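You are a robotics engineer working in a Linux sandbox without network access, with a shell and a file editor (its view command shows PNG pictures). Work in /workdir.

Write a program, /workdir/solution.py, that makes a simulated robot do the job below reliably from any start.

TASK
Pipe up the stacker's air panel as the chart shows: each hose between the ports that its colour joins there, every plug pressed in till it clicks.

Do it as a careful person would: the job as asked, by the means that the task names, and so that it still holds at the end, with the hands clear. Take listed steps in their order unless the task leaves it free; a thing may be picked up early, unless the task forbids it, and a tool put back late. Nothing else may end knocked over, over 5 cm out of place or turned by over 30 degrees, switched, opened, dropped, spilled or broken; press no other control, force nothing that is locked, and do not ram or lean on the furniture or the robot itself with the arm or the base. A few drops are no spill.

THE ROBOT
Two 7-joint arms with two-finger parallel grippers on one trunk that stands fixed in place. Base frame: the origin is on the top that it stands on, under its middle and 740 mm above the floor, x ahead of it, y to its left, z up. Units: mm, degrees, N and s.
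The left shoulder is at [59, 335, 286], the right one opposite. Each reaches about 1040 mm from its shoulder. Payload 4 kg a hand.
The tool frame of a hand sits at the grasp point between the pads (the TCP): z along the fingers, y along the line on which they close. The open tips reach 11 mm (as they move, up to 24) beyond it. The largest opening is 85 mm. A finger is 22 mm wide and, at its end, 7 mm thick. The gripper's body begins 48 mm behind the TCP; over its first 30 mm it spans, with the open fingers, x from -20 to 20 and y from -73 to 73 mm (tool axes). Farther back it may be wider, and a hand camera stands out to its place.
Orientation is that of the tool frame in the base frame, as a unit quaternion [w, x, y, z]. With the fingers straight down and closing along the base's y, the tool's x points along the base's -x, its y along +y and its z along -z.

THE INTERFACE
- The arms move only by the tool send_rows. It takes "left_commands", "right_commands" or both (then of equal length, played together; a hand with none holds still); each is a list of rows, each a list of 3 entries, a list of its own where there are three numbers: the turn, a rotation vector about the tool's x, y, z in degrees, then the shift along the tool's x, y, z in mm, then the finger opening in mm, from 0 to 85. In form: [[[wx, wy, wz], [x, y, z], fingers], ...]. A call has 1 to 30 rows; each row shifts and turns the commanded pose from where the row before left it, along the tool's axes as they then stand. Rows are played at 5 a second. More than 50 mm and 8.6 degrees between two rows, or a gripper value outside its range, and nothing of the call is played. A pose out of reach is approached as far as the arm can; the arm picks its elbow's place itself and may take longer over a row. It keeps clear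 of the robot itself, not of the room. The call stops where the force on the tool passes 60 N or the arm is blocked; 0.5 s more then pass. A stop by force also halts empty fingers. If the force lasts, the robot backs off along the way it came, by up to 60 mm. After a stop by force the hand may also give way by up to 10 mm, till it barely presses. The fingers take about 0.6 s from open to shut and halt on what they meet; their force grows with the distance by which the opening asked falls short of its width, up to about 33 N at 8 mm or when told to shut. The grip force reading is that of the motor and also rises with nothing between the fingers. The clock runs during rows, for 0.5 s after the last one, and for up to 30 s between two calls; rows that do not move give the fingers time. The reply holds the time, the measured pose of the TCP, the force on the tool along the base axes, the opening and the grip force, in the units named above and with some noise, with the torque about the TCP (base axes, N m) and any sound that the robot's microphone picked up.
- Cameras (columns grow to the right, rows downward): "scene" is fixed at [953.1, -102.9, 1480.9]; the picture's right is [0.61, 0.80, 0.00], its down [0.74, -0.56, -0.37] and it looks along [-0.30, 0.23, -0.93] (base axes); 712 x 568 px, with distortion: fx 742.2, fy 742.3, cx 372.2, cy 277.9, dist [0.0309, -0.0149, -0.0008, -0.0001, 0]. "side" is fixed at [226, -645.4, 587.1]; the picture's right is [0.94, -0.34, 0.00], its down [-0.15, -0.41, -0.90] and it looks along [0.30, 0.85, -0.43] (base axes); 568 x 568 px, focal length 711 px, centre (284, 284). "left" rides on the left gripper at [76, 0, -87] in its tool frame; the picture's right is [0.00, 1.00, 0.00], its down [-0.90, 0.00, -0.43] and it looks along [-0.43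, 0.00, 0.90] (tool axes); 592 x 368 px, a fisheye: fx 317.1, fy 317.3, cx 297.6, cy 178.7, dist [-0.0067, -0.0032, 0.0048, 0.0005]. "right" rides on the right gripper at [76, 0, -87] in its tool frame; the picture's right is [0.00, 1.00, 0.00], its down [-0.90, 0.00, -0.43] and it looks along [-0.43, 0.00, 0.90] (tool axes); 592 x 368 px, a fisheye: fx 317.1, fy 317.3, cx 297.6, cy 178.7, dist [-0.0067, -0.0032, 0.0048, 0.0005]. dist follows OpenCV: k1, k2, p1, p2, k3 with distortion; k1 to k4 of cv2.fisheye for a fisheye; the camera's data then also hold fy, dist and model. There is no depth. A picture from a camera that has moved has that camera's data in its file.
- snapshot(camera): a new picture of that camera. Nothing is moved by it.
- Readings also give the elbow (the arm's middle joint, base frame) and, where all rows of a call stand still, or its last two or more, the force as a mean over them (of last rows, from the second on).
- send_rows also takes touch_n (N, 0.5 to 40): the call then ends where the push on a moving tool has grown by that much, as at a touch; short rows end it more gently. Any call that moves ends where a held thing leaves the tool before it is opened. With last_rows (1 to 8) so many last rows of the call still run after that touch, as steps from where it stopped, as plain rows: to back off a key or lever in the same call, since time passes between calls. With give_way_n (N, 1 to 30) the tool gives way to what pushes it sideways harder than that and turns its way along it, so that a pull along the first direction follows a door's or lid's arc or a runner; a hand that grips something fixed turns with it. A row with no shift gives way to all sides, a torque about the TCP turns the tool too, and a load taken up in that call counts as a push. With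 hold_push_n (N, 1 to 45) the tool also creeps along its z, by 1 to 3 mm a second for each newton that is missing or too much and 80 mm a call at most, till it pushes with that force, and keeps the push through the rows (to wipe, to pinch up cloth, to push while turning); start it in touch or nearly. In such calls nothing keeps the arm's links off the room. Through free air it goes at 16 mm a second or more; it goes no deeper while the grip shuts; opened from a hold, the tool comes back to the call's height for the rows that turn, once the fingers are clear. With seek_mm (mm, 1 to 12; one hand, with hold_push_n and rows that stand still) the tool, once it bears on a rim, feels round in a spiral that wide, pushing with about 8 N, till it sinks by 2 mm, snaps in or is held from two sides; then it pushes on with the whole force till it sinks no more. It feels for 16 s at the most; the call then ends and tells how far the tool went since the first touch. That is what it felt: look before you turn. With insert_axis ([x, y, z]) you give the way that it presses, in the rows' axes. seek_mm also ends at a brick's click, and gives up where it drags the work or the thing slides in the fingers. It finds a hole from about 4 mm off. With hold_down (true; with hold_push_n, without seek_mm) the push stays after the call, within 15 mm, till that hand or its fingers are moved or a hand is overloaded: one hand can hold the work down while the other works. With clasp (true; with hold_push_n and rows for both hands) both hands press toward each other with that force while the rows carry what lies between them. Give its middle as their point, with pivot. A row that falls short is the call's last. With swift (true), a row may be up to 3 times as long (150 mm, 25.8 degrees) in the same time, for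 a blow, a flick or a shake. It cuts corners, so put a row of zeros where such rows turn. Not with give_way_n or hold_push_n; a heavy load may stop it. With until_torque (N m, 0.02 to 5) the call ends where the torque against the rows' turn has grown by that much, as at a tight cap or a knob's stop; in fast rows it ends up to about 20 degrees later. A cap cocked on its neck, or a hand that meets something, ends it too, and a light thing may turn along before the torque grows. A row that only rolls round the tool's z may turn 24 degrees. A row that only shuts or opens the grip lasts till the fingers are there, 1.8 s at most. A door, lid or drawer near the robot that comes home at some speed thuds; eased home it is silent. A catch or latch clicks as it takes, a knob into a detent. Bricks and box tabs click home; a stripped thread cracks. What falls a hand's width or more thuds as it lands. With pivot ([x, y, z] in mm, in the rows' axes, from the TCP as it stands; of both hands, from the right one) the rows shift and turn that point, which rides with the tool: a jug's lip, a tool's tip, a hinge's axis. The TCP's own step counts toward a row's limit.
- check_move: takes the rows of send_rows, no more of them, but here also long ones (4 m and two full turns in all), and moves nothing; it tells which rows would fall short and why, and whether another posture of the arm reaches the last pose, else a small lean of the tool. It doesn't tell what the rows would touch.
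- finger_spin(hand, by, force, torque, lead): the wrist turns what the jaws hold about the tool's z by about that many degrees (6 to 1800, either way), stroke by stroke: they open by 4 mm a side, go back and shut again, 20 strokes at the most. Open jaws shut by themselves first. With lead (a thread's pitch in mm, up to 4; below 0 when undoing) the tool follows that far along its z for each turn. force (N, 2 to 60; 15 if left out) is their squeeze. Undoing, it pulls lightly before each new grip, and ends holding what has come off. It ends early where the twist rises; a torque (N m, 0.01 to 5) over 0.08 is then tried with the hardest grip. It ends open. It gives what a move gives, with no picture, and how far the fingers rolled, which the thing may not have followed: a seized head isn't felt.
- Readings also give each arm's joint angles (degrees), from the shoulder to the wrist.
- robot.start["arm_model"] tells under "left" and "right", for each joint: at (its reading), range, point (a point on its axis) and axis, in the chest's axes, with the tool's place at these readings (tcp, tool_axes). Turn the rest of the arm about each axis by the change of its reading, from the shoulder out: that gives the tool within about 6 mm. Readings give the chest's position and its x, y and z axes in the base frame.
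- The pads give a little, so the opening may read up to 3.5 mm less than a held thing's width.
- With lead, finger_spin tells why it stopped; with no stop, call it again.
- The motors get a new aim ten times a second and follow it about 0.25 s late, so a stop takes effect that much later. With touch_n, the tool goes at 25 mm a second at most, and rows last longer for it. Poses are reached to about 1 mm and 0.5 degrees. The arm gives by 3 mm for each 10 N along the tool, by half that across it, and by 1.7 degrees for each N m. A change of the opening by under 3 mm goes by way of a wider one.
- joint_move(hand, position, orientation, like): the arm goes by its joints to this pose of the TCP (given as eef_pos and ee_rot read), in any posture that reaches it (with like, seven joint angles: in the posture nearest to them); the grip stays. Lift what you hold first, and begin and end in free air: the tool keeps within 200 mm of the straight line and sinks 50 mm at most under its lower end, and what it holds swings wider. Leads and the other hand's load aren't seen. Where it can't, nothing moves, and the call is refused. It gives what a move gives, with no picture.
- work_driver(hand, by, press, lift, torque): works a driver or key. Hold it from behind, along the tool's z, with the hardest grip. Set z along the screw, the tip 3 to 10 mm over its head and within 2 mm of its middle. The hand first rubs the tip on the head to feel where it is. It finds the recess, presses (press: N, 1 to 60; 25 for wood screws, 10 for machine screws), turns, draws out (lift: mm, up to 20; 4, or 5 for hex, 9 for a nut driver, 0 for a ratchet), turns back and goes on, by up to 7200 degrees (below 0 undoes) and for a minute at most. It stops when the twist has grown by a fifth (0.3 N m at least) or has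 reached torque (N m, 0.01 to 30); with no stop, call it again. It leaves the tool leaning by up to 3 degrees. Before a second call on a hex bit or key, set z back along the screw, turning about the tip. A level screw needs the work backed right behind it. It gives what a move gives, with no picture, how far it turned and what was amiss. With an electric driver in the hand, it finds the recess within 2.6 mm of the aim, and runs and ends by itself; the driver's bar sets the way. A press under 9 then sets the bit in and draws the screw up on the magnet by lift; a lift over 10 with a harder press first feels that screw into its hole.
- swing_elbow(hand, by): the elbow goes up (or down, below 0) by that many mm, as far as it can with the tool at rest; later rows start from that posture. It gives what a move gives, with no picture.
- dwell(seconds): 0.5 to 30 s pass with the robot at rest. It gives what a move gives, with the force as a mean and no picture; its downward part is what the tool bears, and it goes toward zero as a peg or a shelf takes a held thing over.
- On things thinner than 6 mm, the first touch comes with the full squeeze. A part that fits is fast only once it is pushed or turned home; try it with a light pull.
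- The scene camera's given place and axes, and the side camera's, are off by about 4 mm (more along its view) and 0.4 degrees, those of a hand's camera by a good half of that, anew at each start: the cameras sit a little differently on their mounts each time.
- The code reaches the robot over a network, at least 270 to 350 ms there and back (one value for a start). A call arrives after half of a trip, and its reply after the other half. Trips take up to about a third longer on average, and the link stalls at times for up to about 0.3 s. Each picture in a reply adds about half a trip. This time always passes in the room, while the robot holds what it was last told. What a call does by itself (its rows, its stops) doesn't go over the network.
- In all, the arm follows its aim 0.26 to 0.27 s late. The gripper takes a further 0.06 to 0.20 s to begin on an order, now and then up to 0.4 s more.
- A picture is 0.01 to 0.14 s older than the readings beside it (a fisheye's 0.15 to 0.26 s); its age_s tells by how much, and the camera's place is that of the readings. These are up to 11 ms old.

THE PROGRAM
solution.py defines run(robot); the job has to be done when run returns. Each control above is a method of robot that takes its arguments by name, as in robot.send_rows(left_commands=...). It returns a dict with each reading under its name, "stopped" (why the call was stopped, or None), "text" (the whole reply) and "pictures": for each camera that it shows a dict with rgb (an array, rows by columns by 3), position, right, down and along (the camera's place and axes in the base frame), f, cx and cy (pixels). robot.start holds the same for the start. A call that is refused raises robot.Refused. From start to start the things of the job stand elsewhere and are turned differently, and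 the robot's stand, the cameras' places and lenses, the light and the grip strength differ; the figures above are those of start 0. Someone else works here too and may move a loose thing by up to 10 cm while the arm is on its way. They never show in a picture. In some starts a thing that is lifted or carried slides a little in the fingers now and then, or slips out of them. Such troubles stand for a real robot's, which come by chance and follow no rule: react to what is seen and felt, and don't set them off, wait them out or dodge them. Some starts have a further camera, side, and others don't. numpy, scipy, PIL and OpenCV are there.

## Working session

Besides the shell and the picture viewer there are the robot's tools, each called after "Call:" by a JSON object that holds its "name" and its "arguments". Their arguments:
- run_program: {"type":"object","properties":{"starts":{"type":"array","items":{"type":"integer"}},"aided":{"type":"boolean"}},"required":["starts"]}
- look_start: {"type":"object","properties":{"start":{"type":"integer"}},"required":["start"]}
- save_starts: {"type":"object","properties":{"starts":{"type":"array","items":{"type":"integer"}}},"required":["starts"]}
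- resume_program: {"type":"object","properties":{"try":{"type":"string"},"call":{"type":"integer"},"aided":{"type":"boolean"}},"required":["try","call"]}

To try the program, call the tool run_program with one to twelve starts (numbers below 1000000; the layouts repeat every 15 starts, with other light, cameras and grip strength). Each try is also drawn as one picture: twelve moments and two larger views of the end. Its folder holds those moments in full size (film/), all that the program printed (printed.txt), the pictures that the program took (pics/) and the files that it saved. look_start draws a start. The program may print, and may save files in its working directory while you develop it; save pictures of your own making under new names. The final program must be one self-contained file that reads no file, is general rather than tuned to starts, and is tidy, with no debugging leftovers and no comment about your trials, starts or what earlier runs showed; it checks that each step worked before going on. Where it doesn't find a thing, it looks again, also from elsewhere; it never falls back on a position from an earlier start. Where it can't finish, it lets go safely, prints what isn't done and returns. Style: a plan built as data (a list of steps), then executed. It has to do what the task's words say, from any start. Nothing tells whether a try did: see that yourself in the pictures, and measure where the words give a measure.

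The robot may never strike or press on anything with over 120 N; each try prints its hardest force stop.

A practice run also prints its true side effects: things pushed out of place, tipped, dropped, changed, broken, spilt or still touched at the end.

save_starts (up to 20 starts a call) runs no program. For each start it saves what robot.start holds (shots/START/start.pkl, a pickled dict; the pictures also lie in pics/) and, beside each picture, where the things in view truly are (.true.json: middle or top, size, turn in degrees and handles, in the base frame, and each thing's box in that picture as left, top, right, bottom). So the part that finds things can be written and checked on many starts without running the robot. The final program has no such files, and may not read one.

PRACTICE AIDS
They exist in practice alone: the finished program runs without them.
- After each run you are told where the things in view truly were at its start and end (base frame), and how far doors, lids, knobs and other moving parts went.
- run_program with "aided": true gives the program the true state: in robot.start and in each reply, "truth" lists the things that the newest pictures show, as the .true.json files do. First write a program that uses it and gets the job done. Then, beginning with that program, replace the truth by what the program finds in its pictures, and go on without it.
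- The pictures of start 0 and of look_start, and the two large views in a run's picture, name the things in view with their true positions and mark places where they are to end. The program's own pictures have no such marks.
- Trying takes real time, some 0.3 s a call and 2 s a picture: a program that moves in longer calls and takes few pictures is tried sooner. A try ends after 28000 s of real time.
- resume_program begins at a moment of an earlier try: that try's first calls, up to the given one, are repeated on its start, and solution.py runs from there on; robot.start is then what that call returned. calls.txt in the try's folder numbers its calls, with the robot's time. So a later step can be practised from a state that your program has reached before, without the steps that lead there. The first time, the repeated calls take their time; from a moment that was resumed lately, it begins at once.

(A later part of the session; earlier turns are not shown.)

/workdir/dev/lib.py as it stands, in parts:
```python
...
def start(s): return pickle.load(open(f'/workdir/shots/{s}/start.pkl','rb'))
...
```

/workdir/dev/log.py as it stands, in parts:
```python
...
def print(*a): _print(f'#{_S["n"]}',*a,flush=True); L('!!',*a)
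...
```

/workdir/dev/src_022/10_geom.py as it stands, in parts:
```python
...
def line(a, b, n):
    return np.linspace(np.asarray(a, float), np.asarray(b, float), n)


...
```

```bash
cd /workdir/dev/src; cat 60_rig.py 65_route.py
```

```text
# ---------------------------------------------------------------- driving the robot

class Rig:
    """The robot's controls and its latest readings."""

    def __init__(self, robot):
        self.robot, self.now = robot, robot.start
        chest = Pose(np.array(self.now["chest position"]), np.array(self.now["chest axes"]).T)
        self.arms = {hand: Arm(self.now["arm_model"][hand], chest) for hand in HANDS}
        self.mounts = {hand: Mount([2.5, 2.5, 4.0, 0.3, 0.3, 0.3]) for hand in HANDS}
        self.mounts["scene"] = Mount([6.0] * 3 + [0.5] * 3)
        self.opening = {hand: 85.0 for hand in HANDS}
        self.home = {hand: self.pose(hand) for hand in HANDS}
        self.snaps = self.pops = 0  # how often a plug was heard to latch, and to be pulled out

    def call(self, control, **arguments):
        try:
            self.now = getattr(self.robot, control)(**arguments)
        except self.robot.Refused as refusal:
            raise Refusal(f"{control} was refused: {refusal}") from refusal
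        heard = str(self.now.get("heard", ""))
        self.snaps += "snap" in heard or "click" in heard
        self.pops += heard.count("pop")
        return self.now["stopped"]

    def pose(self, hand):
        w, x, y, z = self.now[hand + "_ee_rot"]
        return Pose(np.array(self.now[hand + "_eef_pos"]), Rotation.from_quat([x, y, z, w]).as_matrix())

    def joints(self, hand):
        return np.array(self.now[hand + "_joint angles"])

    def width(self, hand):
        return self.now[hand + "_grip_width"]

    def force(self, hand):
        return np.array(self.now.get(hand + "_mean force", self.now[hand + "_contact_force"]))

    def weigh(self, hand):
        """The weight that hangs from the fingers."""
        loads = []
        for _ in range(8):
            self.call("dwell", seconds=0.5)
            loads.append(-self.force(hand)[2])
        return np.mean(loads)

    def look(self, camera):
        picture = self.robot.snapshot(camera=camera)["pictures"][camera]
        hand = (self.pose(camera), self.width(camera)) if camera in HANDS else ()
        return View(picture, self.mounts[camera], *hand)

    def move(self, hand, *goals, mm=25.0, degrees=6.0, opening=None, **options):
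        """Takes the tool straight from goal to goal; returns why it was stopped, or None."""
        if opening is not None:
            self.opening[hand] = float(opening)
        way = steps_through([self.pose(hand), *goals], mm, degrees)
        steps = way[:-1].inverse() * way[1:]
        rows = [[w.tolist(), s.tolist(), self.opening[hand]] for w, s in zip(turn_of(steps.R), steps.p)]
        for first in range(0, len(rows), 30):
            stopped = self.call("send_rows", **{hand + "_commands": rows[first:first + 30]}, **options)
            if stopped:
                return stopped
        return "it fell short" if norm(self.pose(hand).p - goals[-1].p) > 12 else None

    def stay(self, hand, rows=1, opening=None, shift=(0, 0, 0), **options):
        """Rows that leave the tool where it is but for a small shift, to work the fingers or to press."""
        if opening is not None:
            self.opening[hand] = float(opening)
        shifts = [(self.pose(hand).R.T @ shift).tolist()] + [[0, 0, 0]] * (rows - 1)
        return self.call("send_rows", **{hand + "_commands": [[[0, 0, 0], s, self.opening[hand]] for s in shifts]}, **options)

    def press(self, hand, push, seek=None):
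        """Presses straight down, feeling round for a hole this far or else yielding to what pushes sideways."""
        options = {"seek_mm": seek} if seek else {"shift": 0.25 * self.force(hand).clip(-10, 10) * [1, 1, 0]}
        self.stay(hand, 4, hold_push_n=push, insert_axis=(self.pose(hand).R.T @ -UP).tolist(), **options)

    def swing(self, hand, q, goal=None, halvings=2):
        """Takes the arm by its joints to this posture, in parts or by rows if need be; tells whether it has it."""
        arm, start = self.arms[hand], self.joints(hand)
        goal = goal or arm.chain(q)[2]
        x, y, z, w = Rotation.from_matrix(goal.R).as_quat()
        try:
            stopped = self.call("joint_move", hand=hand, position=goal.p.tolist(), orientation=[w, x, y, z], like=q.tolist())
        except Refusal:
            span = np.abs(q - start).max()
            if halvings and span > 25:
                return self.swing(hand, arm.between(start, q), None, halvings - 1) and self.swing(hand, q, goal, halvings - 1)
            tools = arm.chain(line(start, q, int(span / 8) + 2))[2]
            stopped = self.move(hand, *(tools[i] for i in range(1, len(tools.p) - 1)), goal)
        if stopped:
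            raise Setback(f"the {hand} arm was stopped on its way: {stopped}")
        return np.abs(self.joints(hand) - q).max() < 20


# ---------------------------------------------------------------- getting about

BLOCKED = 1000.0  # costs are in seconds' worth; this one means that it can't be done
CLEAR = 15.0  # the clearance from the hoses beyond which the hand may move without feeling its way
LEAST_SPARE = 14.0  # of an arm's reach
CLUTTER_HEIGHT = 80.0  # left free for whatever lies about outside the work area


class Pilot:
    """Moves one arm at a time through the room without hitting anything."""

    def __init__(self, rig, room):
        self.rig, self.room = rig, room

    def take_stock(self, hand=None, carried=None):
        """Makes obstacles of the robot, of the other arm if a hand is named, and of all hoses not carried."""
        capsules = [(0 * UP, 900 * UP, 28), (np.array([-60.0, 0, 60]), 60 * UP, 70)]
        for arm in self.rig.arms.values():
            capsules += [(arm.shoulder * [1, 1, 0], arm.shoulder - 60 * UP, 48),
                         (arm.shoulder - 40 * UP, arm.shoulder, 72)]
        if hand is not None:
            places, _, tool = self.rig.arms[other_hand(hand)].chain(self.rig.joints(other_hand(hand)))
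            capsules += [(places[1], places[3], 100), (places[3], places[5], 100), (places[5], tool.p, 130)]
        self.room.robot, self.cloud = capsules, self.room.cloud(carried)

    def link_gaps(self, hand, q):
        """How near the arm's links come to hard things, the links' centres and the tool's pose."""
        arm = self.rig.arms[hand]
        links, root, tool = arm.links(q)
        hard = (np.minimum(self.room.far_gap(links), links[..., 2] - 70) - arm.LINK_RADII).min(-1)
        own = np.min([norm(tool.backed(back).p[..., None, :] - links[..., :2, :]).min(-1) for back in (0, 100, 200)], 0)
        if self.room.chart is not None:
            hard = np.minimum(hard, 8 + 3 * (self.room.chart_gap(root).min(-1) - arm.ROOT_RADIUS))
        return np.minimum(hard, own - 150), links, tool

    def posture_cost(self, hand, q, hoses=True):
        """The cost of working in these postures."""
        arm = self.rig.arms[hand]
        hard, links, _ = self.link_gaps(hand, q)
        margin = arm.margin(q)
        cost = 5 * shortfall(margin, 28) + 6 * shortfall(hard, 50) + 10 * arm.locked(q) + BLOCKED * ((hard < 8) | (margin < 3))
        return cost + (2 * self.cloud.cost(links, arm.LINK_RADII, 25) if hoses else 0)

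    def trace(self, hand, q, poses):
        """Follows the straight way through the poses from each posture: where it ends, and its worst cost."""
        way, cost = steps_through(poses, 35, 12), np.zeros(len(q))
        for goal in (way[i] for i in range(len(way.p))):
            q, reached = self.rig.arms[hand].follow(q, goal)
            cost = np.maximum(cost, self.posture_cost(hand, q) + BLOCKED * ~reached)
        return q, cost

    def _hazard(self, hand, q, load=None):
        """For postures on the way: the gap to hard things and a cost for coming near hoses."""
        hard, links, tool = self.link_gaps(hand, q)
        spheres = hand_spheres(max(self.rig.width(hand), 16))
        points = tool.points(spheres[:, :3])
        clutter = CLUTTER_HEIGHT * ramp(self.room.outside(tool.p), 20, 120)[..., None]
        gaps = np.min([self.room.bench_gap(points), self.room.far_gap(points), points[..., 2] - clutter], 0) - spheres[:, 3]
        soft = np.maximum(self.cloud.cost(points, spheres[:, 3], 35), self.cloud.cost(links, Arm.LINK_RADII, 35))
        soft += snag_cost(self.cloud.clearance(tool) - CLEAR - 6) + 0.4 * ramp(tool.R[..., 2, 2], -0.15, 0.2)
        return np.minimum(hard, gaps.min(-1)), soft + (0 if load is None else load(tool))

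    def _rate(self, hand, routes, load):
        """The cost of routes that go by the joints from posture to posture; where the wrist bends over, the elbow may stray."""
        starts, legs = routes[:, :-1], np.diff(routes, axis=1)
        seconds = np.abs(legs).max(-1) / 19
        share = np.linspace(0, 1, int(np.clip(3 * seconds.max(), 8, 24)))[:, None]
        hard, soft = self._hazard(hand, starts[:, :, None] + share * legs[:, :, None], load)
        least = np.minimum(18, np.minimum(hard[:, 0, 0], hard[:, -1, -1]) - 3)
        cost = (1.3 + seconds * (1 + (8 * soft + 6 * shortfall(hard, 50)).mean(-1))).sum(-1) + 10 * soft.max((1, 2))
        bent_over = starts[..., 5] * routes[:, 1:, 5] < 0
        straight = starts + (np.abs(starts[..., 5]) / np.maximum(np.abs(legs[..., 5]), 1) * bent_over)[..., None] * legs
        places, _, tools = self.rig.arms[hand].chain(straight)
        straying = 2 + 12 * ramp(norm(places[..., 3, :2]), 270, 200) + 25 * Arm.locked(straight) + 6 * ramp(tools.p[..., 2], 300, 150)
        return cost + (bent_over * straying).sum(-1) + BLOCKED * (hard.min((1, 2)) < least)

    def _detours(self, hand, start, end):
        """Sets of routes that go up and over, and then ever wider at random."""
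        arm = self.rig.arms[hand]
        share, lift = grid([0, 0.25, 0.5, 0.75, 1], [50, 110, 180, 260])
        via = start + share[:, None] * (end - start)
        tools = arm.chain(via)[2]
        inward = unit((arm.shoulder - tools.p) * [1, 1, 0]) * ramp(norm(tools.p - arm.shoulder), 600, 900)[:, None]
        for part in (0.35, 0.7, 1.0):
            via = arm.follow(via, tools.shifted(part * lift[:, None] * (UP + 0.6 * inward)))[0]
        yield via[:, None]
        first, second = grid(np.arange(8), np.arange(12, 20))
        yield np.stack([via[first], via[second]], 1)
        for stops, spread in ((1, 15), (2, 15), (2, 30), (3, 35)):
            shares = np.sort(RNG.beta(*[(2, 0.6, 0.8)[stops - 1]] * 2, (40, stops)), axis=1)[..., None]
            scatter = spread * RNG.standard_normal((40, stops, 7)) * [0.5, 0.3, 0.5, 0.6, 1, 1, 1]
            via = start + shares * (end - start) + scatter
            via[..., 1] -= np.sign(via[..., 1]) * RNG.uniform(5, 35, (40, 1))
            yield via

    def route(self, hand, start, end, load=None):
        """The cheapest way found between two postures: its cost and the postures to pass."""
        arm = self.rig.arms[hand]
        best = np.array([start, end])
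        best_cost = self._rate(hand, best[None], load)[0]
        for effort, via in enumerate(self._detours(hand, start, end)):
            if best_cost < np.abs(end - start).max() / 19 + 5 + 3 * effort:
                break
            via = np.clip(via, np.maximum(arm.low + 6, [-999, -999, -999, 22, -999, -999, -999]), arm.high - 6)
            via[..., 5] = np.copysign(np.maximum(np.abs(via[..., 5]), 12), via[..., 5])
            routes = np.concatenate([np.tile(start, (len(via), 1, 1)), via, np.tile(end, (len(via), 1, 1))], 1)
            costs = self._rate(hand, routes, load)
            if costs.min() < best_cost:
                best, best_cost = routes[costs.argmin()], costs.min()
        return best_cost, best

    def _legs(self, hand, start, end):
        """Splits a move by the joints into parts in which the tool strays little and no joint turns very far."""
        places = self.rig.arms[hand].chain(line(start, end, 15))[2].p
        strays = capsule_gap(places, places[0], places[-1] + 1e-3, 0).max()
        sinks = min(places[0, 2], places[-1, 2]) - places[:, 2].min()
        if strays < 150 and sinks < 35 and np.abs(end - start).max() < 135:
            return [end]
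        middle = Arm.between(start, end)
        return self._legs(hand, start, middle) + self._legs(hand, middle, end)

    def travel_time(self, hand, q):
        now = self.rig.joints(hand)
        return np.abs(q - now).max(-1) / 19 + 2 * (q[..., 5] * now[5] < 0)

    def _choose(self, hand, postures, costs, load):
        """The index of the posture for which its own cost and that of the way there are least, and that way."""
        start = self.rig.joints(hand)
        floor = costs + self.travel_time(hand, postures)
        index = np.argsort(floor)[:min(24, np.sum(costs < BLOCKED))]
        if not len(index):
            raise Unreachable(f"the {hand} arm can't get there")
        direct = self._rate(hand, np.stack([np.tile(start, (len(index), 1)), postures[index]], 1), load)
        best = (BLOCKED, None, None)
        for i in index[np.argsort(floor[index] + np.minimum(direct / 4, 12))][:5]:
            if best[0] > floor[i] + 8:
                cost, way = self.route(hand, start, postures[i], load)
                best = min(best, (cost + costs[i], i, way), key=lambda found: found[0])
        if best[0] >= BLOCKED:
            raise Unreachable(f"no free way for the {hand} arm")
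        return best[1:]

    def travel(self, hand, postures, costs, goals=None, load=None):
        """Goes to the best of these postures, anew from where the arm is whenever it strays from the way."""
        if load is None and self.cloud.clearance(self.rig.pose(hand)) < 0:
            self.back_off(hand)
        for _ in range(4):
            i, way = self._choose(hand, postures, costs, load)
            *stops, end = (q for a, b in itertools.pairwise(way) for q in self._legs(hand, a, b))
            if all(self._leg(hand, q) for q in stops) and self._leg(hand, end, goals and goals[i]):
                return
        raise Setback(f"the {hand} arm doesn't keep to its way")

    def _leg(self, hand, q, goal=None):
        """One move by the joints; if something stops it, the arm goes back rather than pull at it."""
        start = self.rig.joints(hand)
        try:
            return self.rig.swing(hand, q, goal)
        except Setback:
            with contextlib.suppress(Setback):
                self.rig.swing(hand, start)
            if self.rig.opening[hand] > 0:
                self.back_off(hand)
            raise

    def exits(self, hand, tool, cloud):
        """Straight ways from between the hoses out into the open: where each ends, and its cost."""
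        back, ahead = -tool.R[:, 2], tool.R[:, 0]
        for cost, way in ((0, back), (0.7, back + 0.6 * ahead), (1.5, back + 1.5 * UP), (3, UP), (5, UP - 0.3 * back)):
            poses = tool.shifted(np.arange(10, 251, 20)[:, None] * unit(way))
            clearance = cloud.clearance(poses)
            in_reach = self.rig.arms[hand].spare(poses) > LEAST_SPARE + 3
            last = 3 + np.where(in_reach, np.minimum(clearance, CLEAR), -np.inf)[3:].argmax()
            cost += snag_cost(clearance[1:last + 1].min()) + 4 * shortfall(clearance[last], CLEAR) + last / 6
            yield poses[last], cost + BLOCKED * (unit(way)[2] < 0.2)

    def back_off(self, hand):
        """Feels the open hand's way out into the open, trying another way where it meets something."""
        tool, q = self.rig.pose(hand), self.rig.joints(hand)
        self.take_stock(hand)
        rated = []
        for goal, cost in self.exits(hand, tool, self.cloud):
            end, strain = self.trace(hand, q[None], [tool, goal])
            rated.append((cost + strain[0] + 20 * shortfall(self._hazard(hand, end)[0][0], 20), goal))
        for _, goal in sorted(rated, key=lambda found: found[0])[:4]:
            self.rig.move(hand, goal, mm=10, touch_n=7)
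            if norm(self.rig.pose(hand).p - goal.p) < 15:
                return
            self.rig.move(hand, tool.toward(self.rig.pose(hand), 0.25), mm=10, touch_n=10)

    def stand_at(self, hand, tools, costs=0.0):
        """Takes the empty hand to the handiest of these poses that is well clear of everything."""
        self.take_stock(hand)
        costs = costs + BLOCKED * (self.cloud.clearance(tools) < CLEAR)
        index, q = self.rig.arms[hand].postures(tools, 10)
        if not len(q):
            raise Unreachable(f"the {hand} arm can't get there")
        costs = costs[index] + 3 * shortfall(self.rig.arms[hand].margin(q), 30)
        keep = np.argsort(costs + self.travel_time(hand, q))[:400]
        hard, soft = self._hazard(hand, q[keep])
        self.travel(hand, q[keep], costs[keep] + 40 * soft + 6 * shortfall(hard, 60) + BLOCKED * (hard < 22))

    def aim(self, hand, target, distances, elevations, azimuths=range(0, 360, 30), rate=None):
        """Points the hand's camera at the target, from the handiest of these sides."""
        distance, elevation, azimuth, roll = grid(distances, elevations, azimuths, np.arange(0, 360, 45))
        out = heading(azimuth) * np.cos(np.radians(elevation))[:, None] + UP * np.sin(np.radians(elevation))[:, None]
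        eyes = Pose(target + distance[:, None] * out, frame(-out, heading(azimuth + 90)) @ spin(UP, roll))
        tools = eyes * Pose(HAND_EYE, frame(HAND_GAZE, [0, 1, 0])).inverse()
        tools = tools[(tools.R[:, 2, 2] < -0.25) & (tools.p[:, 2] > 60)]
        self.stand_at(hand, tools, 0.0 if rate is None else rate(tools))

    def park(self, hand):
        """Takes the hand up and out on its own side, away from the panel and the other arm."""
        shoulder = self.rig.arms[hand].shoulder
        outward, height, twist = grid(np.arange(10, 71, 15), [400, 480, 560], np.arange(0, 360, 60))
        tools = Pose(shoulder * [1, 1, 0] + 430 * heading(np.sign(shoulder[1]) * outward) + height[:, None] * UP,
                     frame(-UP, heading(twist)))
        beside_panel = shoulder[1] * self.room.panel.p[1] > 0
        self.stand_at(hand, tools, np.abs(outward - (55 if beside_panel else 25)) / 6 + np.abs(height - 480) / 100)
```

```bash
cd /workdir/dev; cat > wrap1.py <<'EOF'
import ast, io, tokenize, glob, sys, re
W=120
PRI={',':0,'for':-0.5,'if':0.6,'else':0.5,'or':0.8,'and':1,'|':1.2,'&':1.3,'+':1.5,'-':1.7,'<':2.2,'>':2.2,'*':2.6,'@':2.8,'/':2.8}
def options(src, ln):
    lines=src.split('\n'); line=lines[ln-1]
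    toks=list(tokenize.generate_tokens(io.StringIO(src).readline))
    stack=[]; out=[]; prev=None; first=None; logical=[]
    for t in toks:
        if t.type in (tokenize.INDENT,tokenize.DEDENT,tokenize.NL,tokenize.COMMENT): continue
        if t.type==tokenize.NEWLINE:
            if t.start[0]>=ln: break
            logical=[]; prev=None; continue
        logical.append(t)
        s=t.string
        if t.start[0]==ln and s in PRI and t.type in (tokenize.OP,tokenize.NAME) and prev is not None:
            unary = s in '+-*' and (prev.type==tokenize.OP and prev.string not in ')]}' or prev.string in('return','in','else','if','and','or'))
            if not unary and prev.end[0]==ln and not any(x[2]=='f' for x in stack):
                out.append((s,t.end[1] if s==',' else t.start[1],list(stack)))
        if t.type==tokenize.OP and s in '([{': stack.append((t.start[0],t.end[1],s))
        if t.type==tokenize.FSTRING_START: stack.append((t.start[0],t.end[1],'f'))
        if t.type==tokenize.OP and s in ')]}' or t.type==tokenize.FSTRING_END: stack.pop()
        prev=t
    single=logical[0].start[0]==logical[-1].end[0]
    res=[]
    for s,col,st in out:
        a,b=line[:col].rstrip(),line[col:].lstrip()
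        if not b or b[0] in ')]}': continue
        if st:
            l0,c0,_=st[-1]
            ind=c0 if lines[l0-1][c0:].strip() and not lines[l0-1][c0:].strip().startswith('#') else len(line)-len(line.lstrip())
            new=[a,' '*ind+b]; depth=len(st)
        elif single:
            m=re.match(r'\s*(return |yield |if |elif |while |[\w\.\[\], \(\)\*]+ [-+*&|]?= )',line)
            if not m or m.end()>col: continue
            colon=':' if line.endswith(':') else ''
            new=[a[:m.end()]+'('+a[m.end():],' '*(m.end()+1)+(b[:-1] if colon else b)+')'+colon]; depth=0.45
        else: continue
        if max(map(len,new))>W: continue
        cost=4*depth+PRI[s]+0.012*abs(len(new[0])-len(new[1]))+(1.5 if len(b)<14 else 0)
        res.append((cost,new))
    return sorted(res)
for f in sorted(glob.glob('src/*.py')):
    src=open(f).read(); ref=ast.dump(ast.parse(src)); ln=0
    while True:
        lines=src.split('\n')
        ln=next((i+1 for i,l in enumerate(lines) if i+1>ln and len(l)>W),None)
        if ln is None: break
        for cost,new in options(src,ln):
            cand='\n'.join(lines[:ln-1]+new+lines[ln:])
            try: ok=ast.dump(ast.parse(cand))==ref
            except SyntaxError: ok=False
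            if ok:
                src=cand; print('\n'.join(new)); break
        else: print('!!',f,ln,len(lines[ln-1]),lines[ln-1].strip())
    if len(sys.argv)>1: open(f,'w').write(src)
EOF
python3 wrap1.py w
```

```text
HALF_ARCH = np.array([(0, 22), (5, 54), (15, 85), (30, 114), (50, 141),
                      (72, 165), (84, 172), (95, 166), (98, 150), (95, 135),
    [(0, 22), (12, 58), (41, 81), (77, 93), (114, 101), (147, 86),
     (142, 50), (121, 19), (106, -16), (95, -52), (87, -89), (79, -135)],
    [(22, 0), (58, -10), (90, -31), (118, -55), (149, -75),
     (175, -100), (163, -130), (137, -156), (119, -188), (105, -223),
        arch += (t ** 2 * off * [1, 1, 0]
                 + off[2] * (ramp(t, 0.05, 0.5) * UP - 0.9 * np.sin(np.pi * t) ** 2 * unit(span)))
!! src/30_room.py 118 125 """Points along it from this plug or its first; only up from its port if it has one and the other plug is unknown."""
!! src/30_room.py 141 131 """Rows of (x, y, z, stiffness, berth) that outline it, leaving out one plug and the hose round a place that far behind it.
!! src/30_room.py 187 124 """From 0 to 1, the risk that what swings under these places down to these heights gets behind a plugged-in hose."""
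!! src/30_room.py 246 138 """From 0 to 1, the risk that others come along if a hose is lifted by this plug: it hooks one that it passes under, then over."""
            under, over = ([norm(curve - place).argmin() / HOSE_POINTS
                            for colour, place in lower.under if colour == upper.colour]
            flat = np.hypot(np.maximum(0, np.maximum(b[0] - x, x - b[1])),
                            np.maximum(0, np.maximum(b[2] - y, y - b[3])))
            parts = ([(11, h, tip), (11, h + 8, tip), (11, h, tip - 38),
                      (11, h + 15, tip - 38), (11, h + 12, tip - 14)],
        skew = np.concatenate([2 * k[2] * x * y + k[3] * (r2 + 2 * x * x), k[2] * (r2 + 2 * y * y) + 2 * k[3] * x * y],
                              -1)
    for pixels, tolerance, least in ((blobs(layer, 30 * scale ** 2, 700 * scale ** 2), 9.0, 7),
                                     (peaks(golden, 9 * scale, 0.02), 6.0, 8)):
            if (view.shows(mouth + 9 * heading(np.arange(0, 360, 60))).all()
                and unit(sight)[2] > 0.5 and norm(sight) < 420):
    best = (slope / (rgb.max(-1) + 0.3) * leaves.clip(0)
            * np.exp(-0.5 * (t / reach) ** 2) * (np.abs(t) <= reach)).argmax(1)
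        return (middle, axis,
                [(middle + own[..., i, :2] @ view.pose.R[:, :2].T, own[..., i, 2:]) for i, view in enumerate(views)])
                                for view, (place, bloom),
                                (pixels, normals, _, _) in zip(views, seen, edges)]) / EDGE_NOISE
        places = (view.pose.p + view.rays(peaks(view.layer(colour), radius, 0.06, 300))[:, None]
                  * np.geomspace(95, 460, 13)[:, None])
        best = min(best, measure(views, mirrored),
                   key=lambda fit: fit.misfit + 25 * fit.axis[2] ** 2 * (1 - fit.axis[2] ** 2))
    if (not fits and certain(known)
        and any(norm(np.cross(plug.middle - known.middle, unit(sight))) < 4 for plug in starts[1:])):
!! src/55_seek.py 1 128 # ---------------------------------------------------------------- seeking a plug among look-alikes, in several pictures at once
!! src/55_seek.py 3 123 SURFACE = np.array(  # on sleeve, ferrule and hose: radius, angle from the side that faces the camera, place along the plug
!! src/55_seek.py 9 121 """How well a picture shows an even sleeve, a bright ferrule and a hose at these places: up to 1, and 0 if hidden."""
             0.5 * ramp(root - ferrule[:, 1:], 0.05, 0.4),
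             0.6 * (ramp(hose - np.maximum(left, right), 0.03, 0.3) - ramp(hose, 0.5, 0.2))]
            values = [padded[50 + y:, 50 + x:][:best.shape[0], :best.shape[1]]
                      for x, y in np.rint([places.real, places.imag]).astype(int).T]
!! src/55_seek.py 60 126 """The loose plug near this seated one that the pictures together speak for most, with those that bear it out; or None."""
                         * (norm(np.cross(anchor.middle - middles, unit(middles - view.pose.p))) > 9)
                         for view in views])
    guesses = ([Plug(colour, middles[i[k], j[k]], axes[j[k]]) for k in np.argsort(-score(middles[i, j], axes[j]))[:200]]
               if len(i) else [])
    plugs = sorted((refine(score, guess, [3, 3, 3, 8, 8]) for guess in apart(guesses, 9)[:8]),
                   key=lambda plug: -plug.match)
    plug, rival = (plugs[0],
                   max((other.match for other in plugs if norm(other.middle - plugs[0].middle) > 12), default=0))
        values = view.sample(view.layer(colour) + 2 * view.free,
                             points + np.multiply.outer([-0.2, 0.2, -1.2, 1.2], flank)) - 2
!! src/57_trace.py 20 126 """The likeliest ways of a hose from a plug, a stride for each of its usual places, with their last courses and scores."""
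        (near, forth, gains), (far, back,
                               more) = (feel_along(views, plug, way[1:STRIDES // 2 + 1], 0.8, not hose.seated)
        return np.array([view.sample(view.layer(colour), strip) for view in views])[sharpness.argmax(0),
                                                                                    np.arange(len(points))]
        return self.call("send_rows",
                         **{hand + "_commands": [[[0, 0, 0], s, self.opening[hand]] for s in shifts]}, **options)
            stopped = self.call("joint_move", hand=hand, position=goal.p.tolist(),
                                orientation=[w, x, y, z], like=q.tolist())
                return (self.swing(hand, arm.between(start, q), None, halvings - 1)
                        and self.swing(hand, q, goal, halvings - 1))
        cost = (5 * shortfall(margin, 28) + 6 * shortfall(hard, 50)
                + 10 * arm.locked(q) + BLOCKED * ((hard < 8) | (margin < 3)))
        gaps = (np.min([self.room.bench_gap(points), self.room.far_gap(points), points[..., 2] - clutter], 0)
                - spheres[:, 3])
!! src/65_route.py 66 128 """The cost of routes that go by the joints from posture to posture; where the wrist bends over, the elbow may stray."""
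        straying = (2 + 12 * ramp(norm(places[..., 3, :2]), 270, 200)
                    + 25 * Arm.locked(straight) + 6 * ramp(tools.p[..., 2], 300, 150))
            8 * shortfall(norm(tools.p - old.p) / 40 + norm(turn_of(old.R.T @ tools.R)) / 50, 1)
            for old in self.shunned)
!! src/70_plan.py 140 124 """Ways to take a plug, or its hose behind it, only to move it: frames, grips, how far behind, and costs by hand."""
            costs += (np.abs(wrap(roll)) / (4 if low else 40) * straight.lying
                      + 0.5 * (side < 0) + 4 * (back > 0) + back / 20)
!! src/70_plan.py 170 129 """By compass angle from a first plug in this port: the risk that the other one lands on, against or behind something."""
        return (2 * shortfall(self.room.far_gap(points).min(-1).clip(-30) - 10, 50)
                + 2 * self.pilot.cloud.cost(points, 12, 35).clip(0, 3))
        return (self.sweep_cost(points) + self.drape_cost(work, tools)
                + self.pilot.cloud.hooking(points[..., 0, :], points[..., -1, 2])
!! src/70_plan.py 200 132 """Frames at which a hose hangs just free of the bench, to lift it to from this frame or to lay it down from; with costs."""
        costs = (self.hard_cost(tools, 16) + self.stretch_cost(work.hand, tools, 0)
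                 + snag_cost(self.pilot.cloud.clearance(tools))
        return (tops, costs + inward / 45
                + (tangled * (10 * share + 3 * (more == 0)) if tangled else 0.5 * share + more / 60))
!! src/70_plan.py 245 128 """The costs of bringing that partner to seat b, by (what is in the way, where it lands, hand, tilt, roll, new roll)."""
            costs.append(np.float32(cost.clip(0, 60))[:, landing, station, :,
                                                      passed].max(1).min(0).transpose(0, 3, 4, 1, 2))
!! src/70_plan.py 265 122 """By first port: the costs of seating the first plug, of taking, carrying and seating the second, and of waiting.
                    self.holds(a, Hose(a.colour, [a]), clouds),
                    self.landed_costs(a, clouds), self.carry_costs(a, b, clouds),
!! src/70_plan.py 282 124 """By first port: the costs of the seating by (hand, tilt, roll), and of all the rest by where the other plug lands.
        return np.array([[first + at_angles(finish, ROLLS + bend) for bend in BENDS]
                         for first, finish in prospects.values()])
!! src/70_plan.py 309 121 """The cost of picking a loose hose up, by (plug, bend, hand, tilt), and the best rolls by (plug, hand, tilt)."""
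!! src/70_plan.py 318 135 """By plug, what the risk of a tangle adds to these costs: with hoses that aren't gone by then, or as it has tangled before."""
        risks = [self.room.burden(hose, plug, gone) + 0.5 * any(norm(plug.middle - place) < 25 for place in last)
                 for plug in hose.plugs]
        crossing = [(a, b) for a, b in itertools.permutations(hoses, 2)
                    if arches[a].hurdle(*map(self.room.port, hoses[b].ports))]
            picks[colour] = np.minimum(self.pick_costs(hose)[0],
                                       STAGING_COST + BLOCKED * (TILTS > TILTS[PICK_TILTS - 1]))
            prospects = self.prospects(tables[colour], *([int(name in names) for name in things[colour]]
                                                         for names in (present, coming)))
            turns += [(cost + min(costs(b, done | {port}).values()) + PAUSE_COST,
                       [(a, 1), (b, 2), (a, 2)], {a: (port, b)})
!! src/70_plan.py 384 123 """An estimate for flying a hanging hose from each of these postures to the best of those that have these costs."""
!! src/70_plan.py 393 138 """The best way up for a hose that is to be flown elsewhere, and the costs of it and of the flight from each of these postures."""
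!! src/70_plan.py 411 127 """The postures from which a hanging hose can come straight down to its end or this one, their costs and tool poses."""
!! src/70_plan.py 438 122 """How to seat one plug of a hose that lies loose; None if it can't be or, when fussy, is better laid out anew."""
                start, seat = (plug.frames(rolls[end][hand, tilt]),
                               self.room.seated(hose.colour, port).frames(ROLLS[roll]))
                               prospects={name: (first[hand, tilt], finish)
                                          for name, (first, finish) in prospects.items()})
        costs = np.array([at_angles(first, rolls) + at_angles(finish, rolls + work.bend)
                          + change / 40 + reluctance * (change > 1)
!! src/70_plan.py 489 123 """How to seat the plug that hangs from the arch; None if it can't be or, when fussy, is better stood elsewhere."""
        return self.best((Handling(HANDS[hand], plug, seats[roll],
                                   grip_pose(TILTS[tilt], grip_depth(plug), back=3), [seats[roll]],
                                   costs[hand, tilt, roll], seats[roll], plug.port)
                          for hand, tilt, roll in cheapest(costs, 30)), 6)
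        return (at_angles(costs, bearing(hose.loose[0].middle - hose.seated[0].middle)) > costs.min()
                + 1.5 * STAGING_COST)
                options.append(Handling(HANDS[hand], plug, starts[i], grips[i], way,
                                        takes[hand, i] + landings[j] + costs[k] + cost,
!! src/70_plan.py 552 129 """The costs of these frames for a plug that hangs from an arch: of what it touches, of hard things and of stretching."""
                 + sum(cloud.cost(points, spheres[:, 3], 14) + snag_cost(cloud.clearance(tools))
                       for cloud in (others, own)))
!! src/70_plan.py 562 122 """The frames, if any, through which a plug first goes low down so as to rise clear of the arches, and their cost.
            passing = sum(self.passing_costs(hand, anchor,
                                             low.shifted(np.multiply.outer([0.3, 0.65, 1], steps)), grip)).max(0)
            cost = (toll + 15 * ramp(taut, 240, 320) ** 2 + height / 200
                    + abs(bulge) / 200 + 0.5 * (haste != 1) + 1.5 * (ends < 0.8))
            way = ([Pose(p, R) for p, R in zip(places, spin(UP, yaw * share ** haste) @ tipped)]
                   + [seat.shifted(HOVER * UP)])
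            best = min(best, (first + way, cost + touch.max() + hard[2:].max() + stretch.max()),
                       key=lambda found: found[1])
                 + 20 * shortfall(self.room.far_gap(points).min(-1), 50)
                 + self.pilot.cloud.cost(points, 4, 20).clip(0, 4)
            costs += (15 * shortfall(norm(frames.p - plug.middle) + angle_between(frames.R[..., 2], plug.axis), 90)
                      + burden)
                      + 2 * self.room.cloud().cost(lines, 2, 8).clip(0, 4)
                      + 12 * unit(eyes)[:, 2] * (min(elevations) < 45))
                    self.pilot.stand_at(hand, self.rig.home[hand].shifted(np.array([[-40, aside, 60],
                                                                                    [-120, aside, 90], [0, aside, 0]])))
                taken.append(self.look_at(self.room.panel.points(PANEL_MIDDLE + [shift, 0, 0]),
                                          distance + np.array([0, 60, 120]),
                           and plug_match(view, plug.colour, plug.at(np.array([-1.0, 1.0])),
                                          np.array([-UP, -UP])).max() < 0.22]
                spotted += [settle([view], plug, room)
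                            for plug in spot_lying(view, colour, room.may_hold_plug) if plug.match > 0.35]
            support = {plug: plug.match
                       + 0.5 * sum(other.match ** 2 for other in spotted if norm(other.middle - plug.middle) < 14)
        hose.under = crossings(views, hose,
                               [other for other in self.room.hoses.values() if other is not hose and not other.seated])
        plugs = sorted(seen + [plug for plug in known if view not in plug.views and plug.match > 0.3],
                       key=lambda plug: -plug.match)
            if sure and (len(hose.seated + sure) == 2 or close_looks >= 2
                         or close_looks and all(p.flat for p in hose.loose)):
                  and norm((plug.middle - anchor.middle)[:2]) > 30
                  and plug.middle[2] - self.room.ground(plug.middle) < 35]
!! src/75_watch.py 272 122 """The other plug of a hose that is held here, if the hand sees it beside that at about this height; else None."""
            if look and (plug is before or plug and before
                         and abs(wrap(bearing(plug.middle - held) - bearing(before.middle - held))) < 12):
!! src/80_job.py 83 129 """Brings the open fingers round a plug, with one opening after the other, and at last shoves a close neighbour aside."""
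        self.pilot.travel(self.hand, *self.planner.over(self.work),
                          functools.partial(self.planner.load_cost, self.work))
!! src/80_job.py 116 132 """Flies a held first plug from this frame to a better way of seating it, if its partner's place calls for one; tells so."""
!! src/80_job.py 156 123 """From just over its port, presses the held plug in at this frame, harder and harder; tells whether it clicked."""
        hose.plugs = ([plug] + hose.seated if hose.seated
                      else self.planner.hanging(plug, bearing(work.end.R[:, 0]) + work.bend).plugs)
!! src/80_job.py 236 121 """Finds a hose's loose plugs and a good way to seat one, first moving it as the remedy says if there is none."""
    undone = ([f"fit the {colour} hose" for colour, _ in turns]
              + execute(job, [Step("clear the hands", job.clear_hands)]))
```

```bash
cd /workdir/dev/src; sed -n 1,345p 70_plan.py
```

```text
# ---------------------------------------------------------------- choosing how to hold and seat a plug

TILTS = np.arange(35.0, 76.0, 10.0)   # of the fingers toward the nipple, from square to the plug
PICK_TILTS = 3                        # of these, so many suit a plug that lies on the bench
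ROLLS = np.arange(0.0, 360.0, 15.0)   # the sides of a plug that the hand may come from
BENDS = (-102.0, 102.0)               # from that side round to the other plug, as a hose hangs if it isn't twisted
NARROW_OPENING, OPENING, WIDE_OPENING = 23.0, 32.0, 48.0
HOVER = NIPPLE_LENGTH + 12.0          # over its seat, where a plug is held before it is pressed in
LIFT = 165.0                          # at which a hose hangs free of the panel from a plug that is held nipple down
STEP_HEIGHT = 100.0                   # at which a plug passes over the ports and under the arches
BACKS = (0, 18, 45, 75, 105)          # how far behind a plug its hose may be held to move it
HURDLE_GAPS = np.array([12, 30, 55])  # by which a plug's middle may pass over another hose
HASTES = np.array([1, 0.45, 2.2])     # for a plug that turns evenly, early or late on its way
STAGING_COST = 14.0                   # of laying a hose out anew before it is picked up
TANGLE_COST = 60.0                    # of lifting a hose so that it brings another one along
RISKY_COST = 33.0                     # of a handling that is likely to fail
PAUSE_COST = 3.0                      # of leaving a hose half fitted for a while
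HAND_COSTS = np.array([0.0, 2.0])


def grip_pose(tilt, depth, side=1, back=0.0):
    """The tool in a plug's frame; side 1 has the camera at the nipple's end.

    The pads' tips go this deep past the axis and stay 4 mm short of the port, or that much farther back.
    """
    t = np.radians(np.asarray(tilt, float))[..., None]
    z, along = np.cos(t) * [-1, 0, 0] + np.sin(t) * UP, np.sin(t) * [1, 0, 0] + np.cos(t) * UP
    place = np.where(t < 0, -2.0, SLEEVE_HALF - 4 - 22 * np.cos(t)).clip(-9) - np.asarray(back)[..., None]
    corner = np.multiply.outer(depth, [-1, 0, 0]) + place * UP
    return Pose(corner + np.where(t < 0, -11, 11) * along - 23.5 * z, frame(z, np.asarray(side)[..., None] * along))


def grip_depth(plug):
    return 7.0 if plug.lying else 9.5


def cheapest(costs, most):
    """The indices of the lowest costs that aren't blocked, lowest first."""
    order = np.argsort(costs, None)[:most]
    return zip(*np.unravel_index(order[costs.ravel()[order] < BLOCKED], costs.shape))


def strain(swing, twist, side):
    """The cost of swinging an arch round its seated plug, and of turning the other plug beyond that.

    The hand starts at this angle from under the arch; if it is turned past there, the hose is wound round it.
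    """
    return 3 * (swing / 100) ** 4 + 3 * (twist / 90) ** 2 + 3 * (twist / 110) ** 6 + 80 * (side * (side + twist) < 0)


def at_angles(costs, angles):
    """Costs that are given at even steps round the compass, for these angles."""
    return np.interp(angles, np.linspace(0, 360, len(costs), endpoint=False), costs, period=360)


@dataclass
class Handling:
    """One way to take a plug and bring it somewhere."""
    hand: str
    plug: Plug
    start: Pose             # the plug's frame as it is taken
    grip: Pose              # the tool in that frame
    way: list               # the frames that it then passes in straight lines
    cost: float
    end: Pose               # the plug's frame where it is let go
    port: str = None        # None if it is only set down elsewhere
    bend: float = None      # for a hose that is to hang free: the compass angle from the frame's x to the other plug
    back: float = 0.0       # how far behind the plug its hose is held
    prospects: dict = None  # for a first plug, by port: the costs of its rolls and of the other plug's landings
    stands: tuple = None    # postures to come in from, with their costs and tool poses


class Planner:
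    """Weighs the ways to hold plugs, by hand, tilt and roll, against what is in the way."""

    def __init__(self, rig, room, pilot):
        self.rig, self.room, self.pilot = rig, room, pilot
        self.shunned = []  # tool poses of handlings that failed
        self.staged = {colour: [] for colour in COLOURS}  # where each hose has been laid out
        self.tangles = dict.fromkeys(COLOURS, 0)  # how often a hose was laid down again as it didn't hang free
        self.snags = dict.fromkeys(COLOURS, 0)    # how often in a row it caught as its second plug was carried
        self.kept = {}
        self.pauses = {}   # for a hose that waits half fitted: its first port, and the hose that is fitted meanwhile

    def hard_cost(self, tools, opening=OPENING):
        """The cost of the hand's nearness to bench, panel, chart and robot."""
        spheres = hand_spheres(opening)
        points = tools.points(spheres[:, :3])
        bench = self.room.bench_gap(points) - spheres[:, 3]
        pads, rest = bench[..., :PADS].min(-1), bench[..., PADS:].min(-1)
        blocks = np.where(points[..., :PADS, 2] > 16, bench[..., :PADS], np.inf).min(-1)
        far = (self.room.far_gap(points) - spheres[:, 3]).min(-1)
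        cost = 2 * shortfall(pads, 3) + 9 * shortfall(blocks, 4) + 10 * shortfall(rest, 14) + 14 * shortfall(far, 45)
        return cost + BLOCKED * ((pads < -1.5) | (rest < 1) | (far < 8))

    @staticmethod
    def soft_cost(tools, cloud, lifts=(45, 90, 145, 205)):
        """The cost of the hand's nearness to hoses at these poses, as it backs off, and above them."""
        spheres = hand_spheres(OPENING)
        ways = [tools.backed(back) for back in (0, 35, 70)] + [tools.shifted(lift * UP) for lift in lifts]
        touch = np.max([cloud.cost(way.points(spheres[:, :3]), spheres[:, 3], 14).clip(0, 30) for way in ways[:4]], 0)
        return touch + snag_cost(np.min([cloud.clearance(way) for way in ways], 0))

    def reach_costs(self, tools):
        """The cost of the best posture of each arm for each pose."""
        costs = np.full((len(HANDS), len(tools.p)), BLOCKED)
        for cost, hand in zip(costs, HANDS):
            index, q = self.rig.arms[hand].postures(tools)
            np.minimum.at(cost, index, self.pilot.posture_cost(hand, q, hoses=False))
            cost += self.stretch_cost(hand, tools).clip(0, 15)
        return costs + HAND_COSTS[:, None]

    def rate(self, tools, own, clouds):
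        """Costs by (what is in the way, hand, pose): first what is always there, then each cloud."""
        costs = np.zeros((1 + len(clouds), len(HANDS), len(tools.p)))
        costs[0] = self.hard_cost(tools) + sum(
            8 * shortfall(norm(tools.p - old.p) / 40 + norm(turn_of(old.R.T @ tools.R)) / 50, 1)
            for old in self.shunned)
        free = np.flatnonzero(costs[0, 0] < BLOCKED)
        costs[0][:, free] += self.reach_costs(tools[free])
        free = np.flatnonzero(costs[0].min(0) < BLOCKED)
        if len(free):
            costs[0][:, free] += self.soft_cost(tools[free], own, [])
            for cost, cloud in zip(costs[1:], clouds):
                cost[:, free] = self.soft_cost(tools[free], cloud)
        return costs

    def holds(self, plug, hose, clouds):
        """The costs of holding this plug of this hose, by (what is in the way, hand, tilt, roll)."""
        tilt, roll = grid(TILTS, ROLLS)
        tools = plug.frames(roll) * grip_pose(tilt, grip_depth(plug))
        costs = self.rate(tools, Cloud(hose.beads(plug)), clouds)
        costs[0] += np.abs(tilt - 52) / 12 + (4 * (wrap(roll) / 15) ** 2 if plug.middle[2] < 20 and plug.lying else 0)
        for anchor in hose.seated:
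            if anchor is not plug and not plug.lying:
                costs[0] += 30 * ramp(np.abs(wrap(roll - bearing(anchor.middle - plug.middle))), 58, 25)
        return costs.reshape(costs.shape[:2] + (len(TILTS), len(ROLLS)))

    def rough_holds(self, plug, hose):
        """Ways to take a plug, or its hose behind it, only to move it: frames, grips, how far behind, and costs by hand."""
        found = []
        for back in BACKS[:2] if hose.traced is None else BACKS:
            straight = hose.straightened(plug, back)
            height = straight.at(-back)[2] - self.room.ground(straight.at(-back))
            low = straight.lying and height < 14
            tilt, side, roll = grid([-60, -45, -30, -15, 15, 35, 55], [1, -1], [-12, 0, 12] if low else ROLLS[::2])
            depth = np.clip(height - 1, 2, 10) if back else grip_depth(plug)
            starts, grips = straight.frames(roll), grip_pose(tilt, np.full(len(tilt), depth), side, back)
            costs = self.rate(starts * grips, Cloud(hose.beads(plug, back)), [self.pilot.cloud]).sum(0)
            costs += (np.abs(wrap(roll)) / (4 if low else 40) * straight.lying
                      + 0.5 * (side < 0) + 4 * (back > 0) + back / 20)
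            found.append((starts, grips, np.full(len(tilt), back), costs + 20 * ramp(plug.match, 0.65, 0.4)))
        starts, grips, backs, costs = zip(*found)
        return Pose.joined(starts), Pose.joined(grips), np.concatenate(backs), np.concatenate(costs, 1)

    def openings(self, work):
        """The openings with which to try reaching for a plug in turn: a narrow one fits between close neighbours."""
        pads, hose = hand_spheres(OPENING)[:PADS], self.room.hoses[work.plug.colour]
        others = Cloud(self.room.cloud(hose.colour).beads, hose.beads(work.plug, work.back))
        crowded = others.cost((work.start * work.grip).points(pads[:, :3]), pads[:, 3], 3) > 1.5
        return [NARROW_OPENING] if crowded else [OPENING, NARROW_OPENING]

    def hanging(self, seated, azimuth):
        """The hose as it stands when one plug is seated and the arch points this way."""
        place = seated.middle * [1, 1, 0] + ARCH_SPAN * heading(azimuth)
        place = place + (self.room.ground(place) + SLEEVE_HALF + NIPPLE_LENGTH) * UP
        return Hose(seated.colour, [seated, Plug(seated.colour, place, -UP, GUESSED)])

    def landing_costs(self, port):
        """By compass angle from a first plug in this port: the risk that the other one lands on, against or behind something."""
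        azimuth, off, span = grid(ROLLS, [-6, 0, 6], ARCH_SPAN + np.array([-9, 0, 9]))
        places = self.room.port(port) * [1, 1, 0] + span[:, None] * heading(azimuth + off) + 31 * UP
        gaps = np.minimum(self.room.bench_gap(places) / 14, self.room.far_gap(places) / 35 + 0.34) - SLEEVE_RADIUS / 14
        behind = self.room.panel.local(places)[:, 1] > PORTS["UP"][1] + 15
        return (20 * shortfall(gaps.clip(0), 1) + 8 * behind).reshape(len(ROLLS), -1).mean(1)

    def sweep_cost(self, points):
        """The cost of what a hose that hangs through these points comes near, other than the bench and the panel."""
        return (2 * shortfall(self.room.far_gap(points).min(-1).clip(-30) - 10, 50)
                + 2 * self.pilot.cloud.cost(points, 12, 35).clip(0, 3))

    @staticmethod
    def drape_cost(work, tools):
        """The cost of tool poses in which the hose that hangs from the fingers would fall over the hand."""
        frames = tools * work.grip.inverse()
        in_tool = (hang(frames, work.bend)[..., 3:, :] - tools.p[..., None, :]) @ tools.R
        draped = ramp((in_tool @ HAND_HULL[:, :3].T + HAND_HULL[:, 3]).max(-1).min(-1), 10, -25)
        return 3 * draped + ramp(frames.R[..., 2, 0], -0.1, -0.7) + ramp(frames.R[..., 2, 2], 0.3, 0.9)

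    def load_cost(self, work, tools):
        """The cost of tool poses by what becomes of the hose that hangs from the fingers."""
        points = hang(tools * work.grip.inverse(), work.bend)
        dragged = shortfall(self.room.bench_gap(points).min(-1).clip(-25), 25)
        overboard = ramp(self.room.edge_gap(points).mean(-1), 60, -30)
        return (self.sweep_cost(points) + self.drape_cost(work, tools)
                + self.pilot.cloud.hooking(points[..., 0, :], points[..., -1, 2])
                + dragged + 0.6 * overboard + 0.15 * ramp(tools.p[..., 2], 250, 600))

    def hoists(self, work, place, laying):
        """Frames at which a hose hangs just free of the bench, to lift it to from this frame or to lay it down from; with costs."""
        share, inward, more = grid([0, 0.35, 0.7, 1], [0, 70, 140], [0, 60])
        tipped = turn(share[:, None] * turn_of(self.upright(place.R[:, 2]))) @ place.R
        drop = hang(Pose(0 * tipped[..., 0], tipped), work.bend)[:, -1]
        shift = inward[:, None] * unit((self.rig.arms[work.hand].shoulder - place.p) * [1, 1, 0])
        if laying:
            shift = 0.6 * shift + place.R @ [0, -np.sign(work.bend) * (HAIRPIN_WIDTH + 7), 30] - drop
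        tops = Pose((place.p + shift) * [1, 1, 0] + (22 + more - drop[:, 2])[:, None] * UP, tipped)
        way = Pose.joined([place.toward(tops[i], [0.25, 0.5, 0.75, 1]) for i in range(len(share))])
        tools, spheres = way * work.grip, hand_spheres(16)
        costs = (self.hard_cost(tools, 16) + self.stretch_cost(work.hand, tools, 0)
                 + snag_cost(self.pilot.cloud.clearance(tools))
                 + self.pilot.cloud.cost(tools.points(spheres[:, :3]), spheres[:, 3], 14))
        swept = hang(way, work.bend)
        costs += 3 * self.sweep_cost(np.where(swept[..., 2:] > 25, swept, way.p[:, None] + 25 * UP))
        costs = costs.reshape(len(share), -1).max(1) + 6 * self.load_cost(work, tops * work.grip)
        if laying:
            return tops, costs + inward / 15 + more / 60 + 2 * share
        hose = self.room.hoses[work.plug.colour]
        tangled = 2 * bool(hose.under) or self.pilot.cloud.cost(hose.curve(), HOSE_RADIUS, 6) > 0.5
        return (tops, costs + inward / 45
                + (tangled * (10 * share + 3 * (more == 0)) if tangled else 0.5 * share + more / 60))

    def arch(self, colour):
        """The hose as it will stand in the end."""
        return Cloud(Hose(colour, [self.room.seated(colour, port) for port in self.room.hoses[colour].ports]).beads())

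    def half_arch(self, colour, port):
        """The hose as it stands with one plug in this port and the other away from the panel's middle."""
        seated = self.room.seated(colour, port)
        return Cloud(self.hanging(seated, bearing(seated.middle - self.room.panel.points(PANEL_MIDDLE))).beads())

    def landed_costs(self, seated, clouds):
        """The costs of taking a first plug's partner, by (what is in the way, where it lands, hand, tilt, roll)."""
        landings = []
        for azimuth in ROLLS[::2]:
            hose = self.hanging(seated, azimuth)
            costs = self.holds(hose.plugs[1], hose, clouds)
            drop = np.concatenate([hose.curve()[8::2], hose.plugs[1].middle + np.arange(0, 260, 20)[:, None] * UP])
            costs[0] += 12 * shortfall(self.room.far_gap(drop).min(), 45)
            costs[1:] += np.reshape([10 * cloud.cost(drop, 8, 30) for cloud in clouds], (-1, 1, 1, 1))
            landings.append(costs)
        return np.stack(landings, 1)

    def carry_costs(self, a, b, clouds):
        """The costs of bringing that partner to seat b, by (what is in the way, where it lands, hand, tilt, roll, new roll)."""
        share, out = np.array([0.2, 0.5, 0.8]), (b.middle - a.middle) * [1, 1, 0]
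        swing = wrap(bearing(out) - ROLLS[::2])[:, None]
        places = (ARCH_SPAN + share * (norm(out) - ARCH_SPAN))[:, None] * heading(ROLLS[::2, None] + share * swing)
        twist = wrap(ROLLS - ROLLS[:, None] - swing[..., None])
        passed = ROLLS[:, None] + np.multiply.outer(share ** HASTES[:, None], swing[..., None] + twist)
        _, station, landing, _, _ = np.indices(passed.shape, sparse=True)
        passed = np.rint(passed / ROLLS[1]).astype(int) % len(ROLLS)
        held = a.frames(ROLLS) * grip_pose(TILTS[:, None], grip_depth(a))
        costs = []
        for cloud in [Cloud(), *clouds]:
            height = max(130, cloud.hurdle(a.middle, b.middle) + HURDLE_GAPS[0])
            tools = held.shifted(places[:, :, None, None] + (height - a.middle[2]) * UP)
            cost = snag_cost(cloud.clearance(tools)) + [self.stretch_cost(hand, tools, 0) for hand in HANDS]
            costs.append(np.float32(cost.clip(0, 60))[:, landing, station, :,
                                                      passed].max(1).min(0).transpose(0, 3, 4, 1, 2))
        strains = strain(swing[..., None], twist, wrap(ROLLS - ROLLS[::2, None] - 180)[..., None])
        return np.float32([costs[0] + strains[:, None, None]] + [cost - costs[0] for cost in costs[1:]])

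    def tables(self, hose, clouds):
        """By first port: the costs of seating the first plug, of taking, carrying and seating the second, and of waiting.

        They are kept while the hoses in the way stay as they are.
        """
        key = (hose.colour, len(self.shunned), *(cloud.arches.tobytes() for cloud in clouds))
        if key not in self.kept:
            self.kept[key] = {}
            for a, b in itertools.permutations(self.room.seated(hose.colour, port) for port in hose.ports):
                places = a.middle[:2] + ARCH_SPAN * heading(ROLLS)[:, None, :2]
                waiting = [25 * shortfall(norm(places - cloud.arches[:, :2]).min(-1), 130) for cloud in clouds]
                self.kept[key][a.port] = (
                    self.holds(a, Hose(a.colour, [a]), clouds),
                    self.landed_costs(a, clouds), self.carry_costs(a, b, clouds),
                    self.holds(b, Hose(a.colour, [a, b]), clouds), np.array(waiting))

    def prospects(self, tables, present, coming):
        """By first port: the costs of the seating by (hand, tilt, roll), and of all the rest by where the other plug lands.

        Of what is in the way in the tables, some is present all along and some comes between the two plugs.
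        """
        result = {}
        for port, (first, *rest, waiting) in tables.items():
            take, carry, second = (np.tensordot([1, *np.add(present, coming)], table, 1) for table in rest)
            finish = (take[..., None] + carry + second[:, :, None]).min((1, 2, 3, 4)).clip(0, 100)
            result[port] = (np.tensordot([1, *present], first, 1),
                            at_angles(finish, ROLLS) + self.landing_costs(port) + np.dot(coming, waiting))
        return result

    def outlook(self, hose):
        """A hose's prospects as things stand now."""
        port, inner = self.pauses.get(hose.colour, (None, None))
        if inner is None:
            return self.prospects(self.tables(hose, [self.pilot.cloud]), [1], [0])
        prospects = self.prospects(self.tables(hose, [self.pilot.cloud, self.arch(inner)]), [1, 0], [0, 1])
        return {name: (first + 25 * (name != port), finish) for name, (first, finish) in prospects.items()}

    @staticmethod
    def seating_costs(prospects):
        """The cost of the whole hose by (first port, bend, hand, tilt, roll) of the first seating."""
        return np.array([[first + at_angles(finish, ROLLS + bend) for bend in BENDS]
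                         for first, finish in prospects.values()])

    def pick_costs(self, hose):
        """The cost of picking a loose hose up, by (plug, bend, hand, tilt), and the best rolls by (plug, hand, tilt)."""
        costs, rolls = np.full((len(hose.plugs), 2, len(HANDS), len(TILTS)), BLOCKED), []
        for cost, plug in zip(costs, hose.plugs):
            holds = self.holds(plug, hose, [self.room.cloud(hose.colour)]).sum(0) + 20 * ramp(plug.match, 0.65, 0.4)
            cost[hose.side(plug)] = holds.min(-1)
            rolls.append(ROLLS[holds.argmin(-1)])
        return costs, rolls

    def burden_costs(self, hose, gone=()):
        """By plug, what the risk of a tangle adds to these costs: with hoses that aren't gone by then, or as it has tangled before."""
        last = self.staged[hose.colour][-1:] if self.tangles[hose.colour] else []
        risks = [self.room.burden(hose, plug, gone) + 0.5 * any(norm(plug.middle - place) < 25 for place in last)
                 for plug in hose.plugs]
        return TANGLE_COST * np.reshape(risks, (-1, 1, 1, 1))

    def order(self):
        """The order in which the hoses are least in each other's way, as pairs of a colour and the plugs then seated.

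        Of two hoses that cross, one may wait with its first plug seated till the other is in.
        """
        hoses = self.room.hoses
        self.pilot.take_stock()
        arches = {colour: self.arch(colour) for colour in hoses}
        crossing = [(a, b) for a, b in itertools.permutations(hoses, 2)
                    if arches[a].hurdle(*map(self.room.port, hoses[b].ports))]
        things, tables, picks = {}, {}, {}
        for colour, hose in hoses.items():
            things[colour] = {other: arches[other] for other in hoses if other != colour} | {
                port: self.half_arch(a, port) for a, b in crossing if b == colour for port in hoses[a].ports}
            tables[colour] = self.tables(hose, things[colour].values())
            picks[colour] = np.minimum(self.pick_costs(hose)[0],
                                       STAGING_COST + BLOCKED * (TILTS > TILTS[PICK_TILTS - 1]))

        def costs(colour, present, coming=()):
            prospects = self.prospects(tables[colour], *([int(name in names) for name in things[colour]]
                                                         for names in (present, coming)))
            pick = (picks[colour] + self.burden_costs(hoses[colour], present)).min(0, initial=100)
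```

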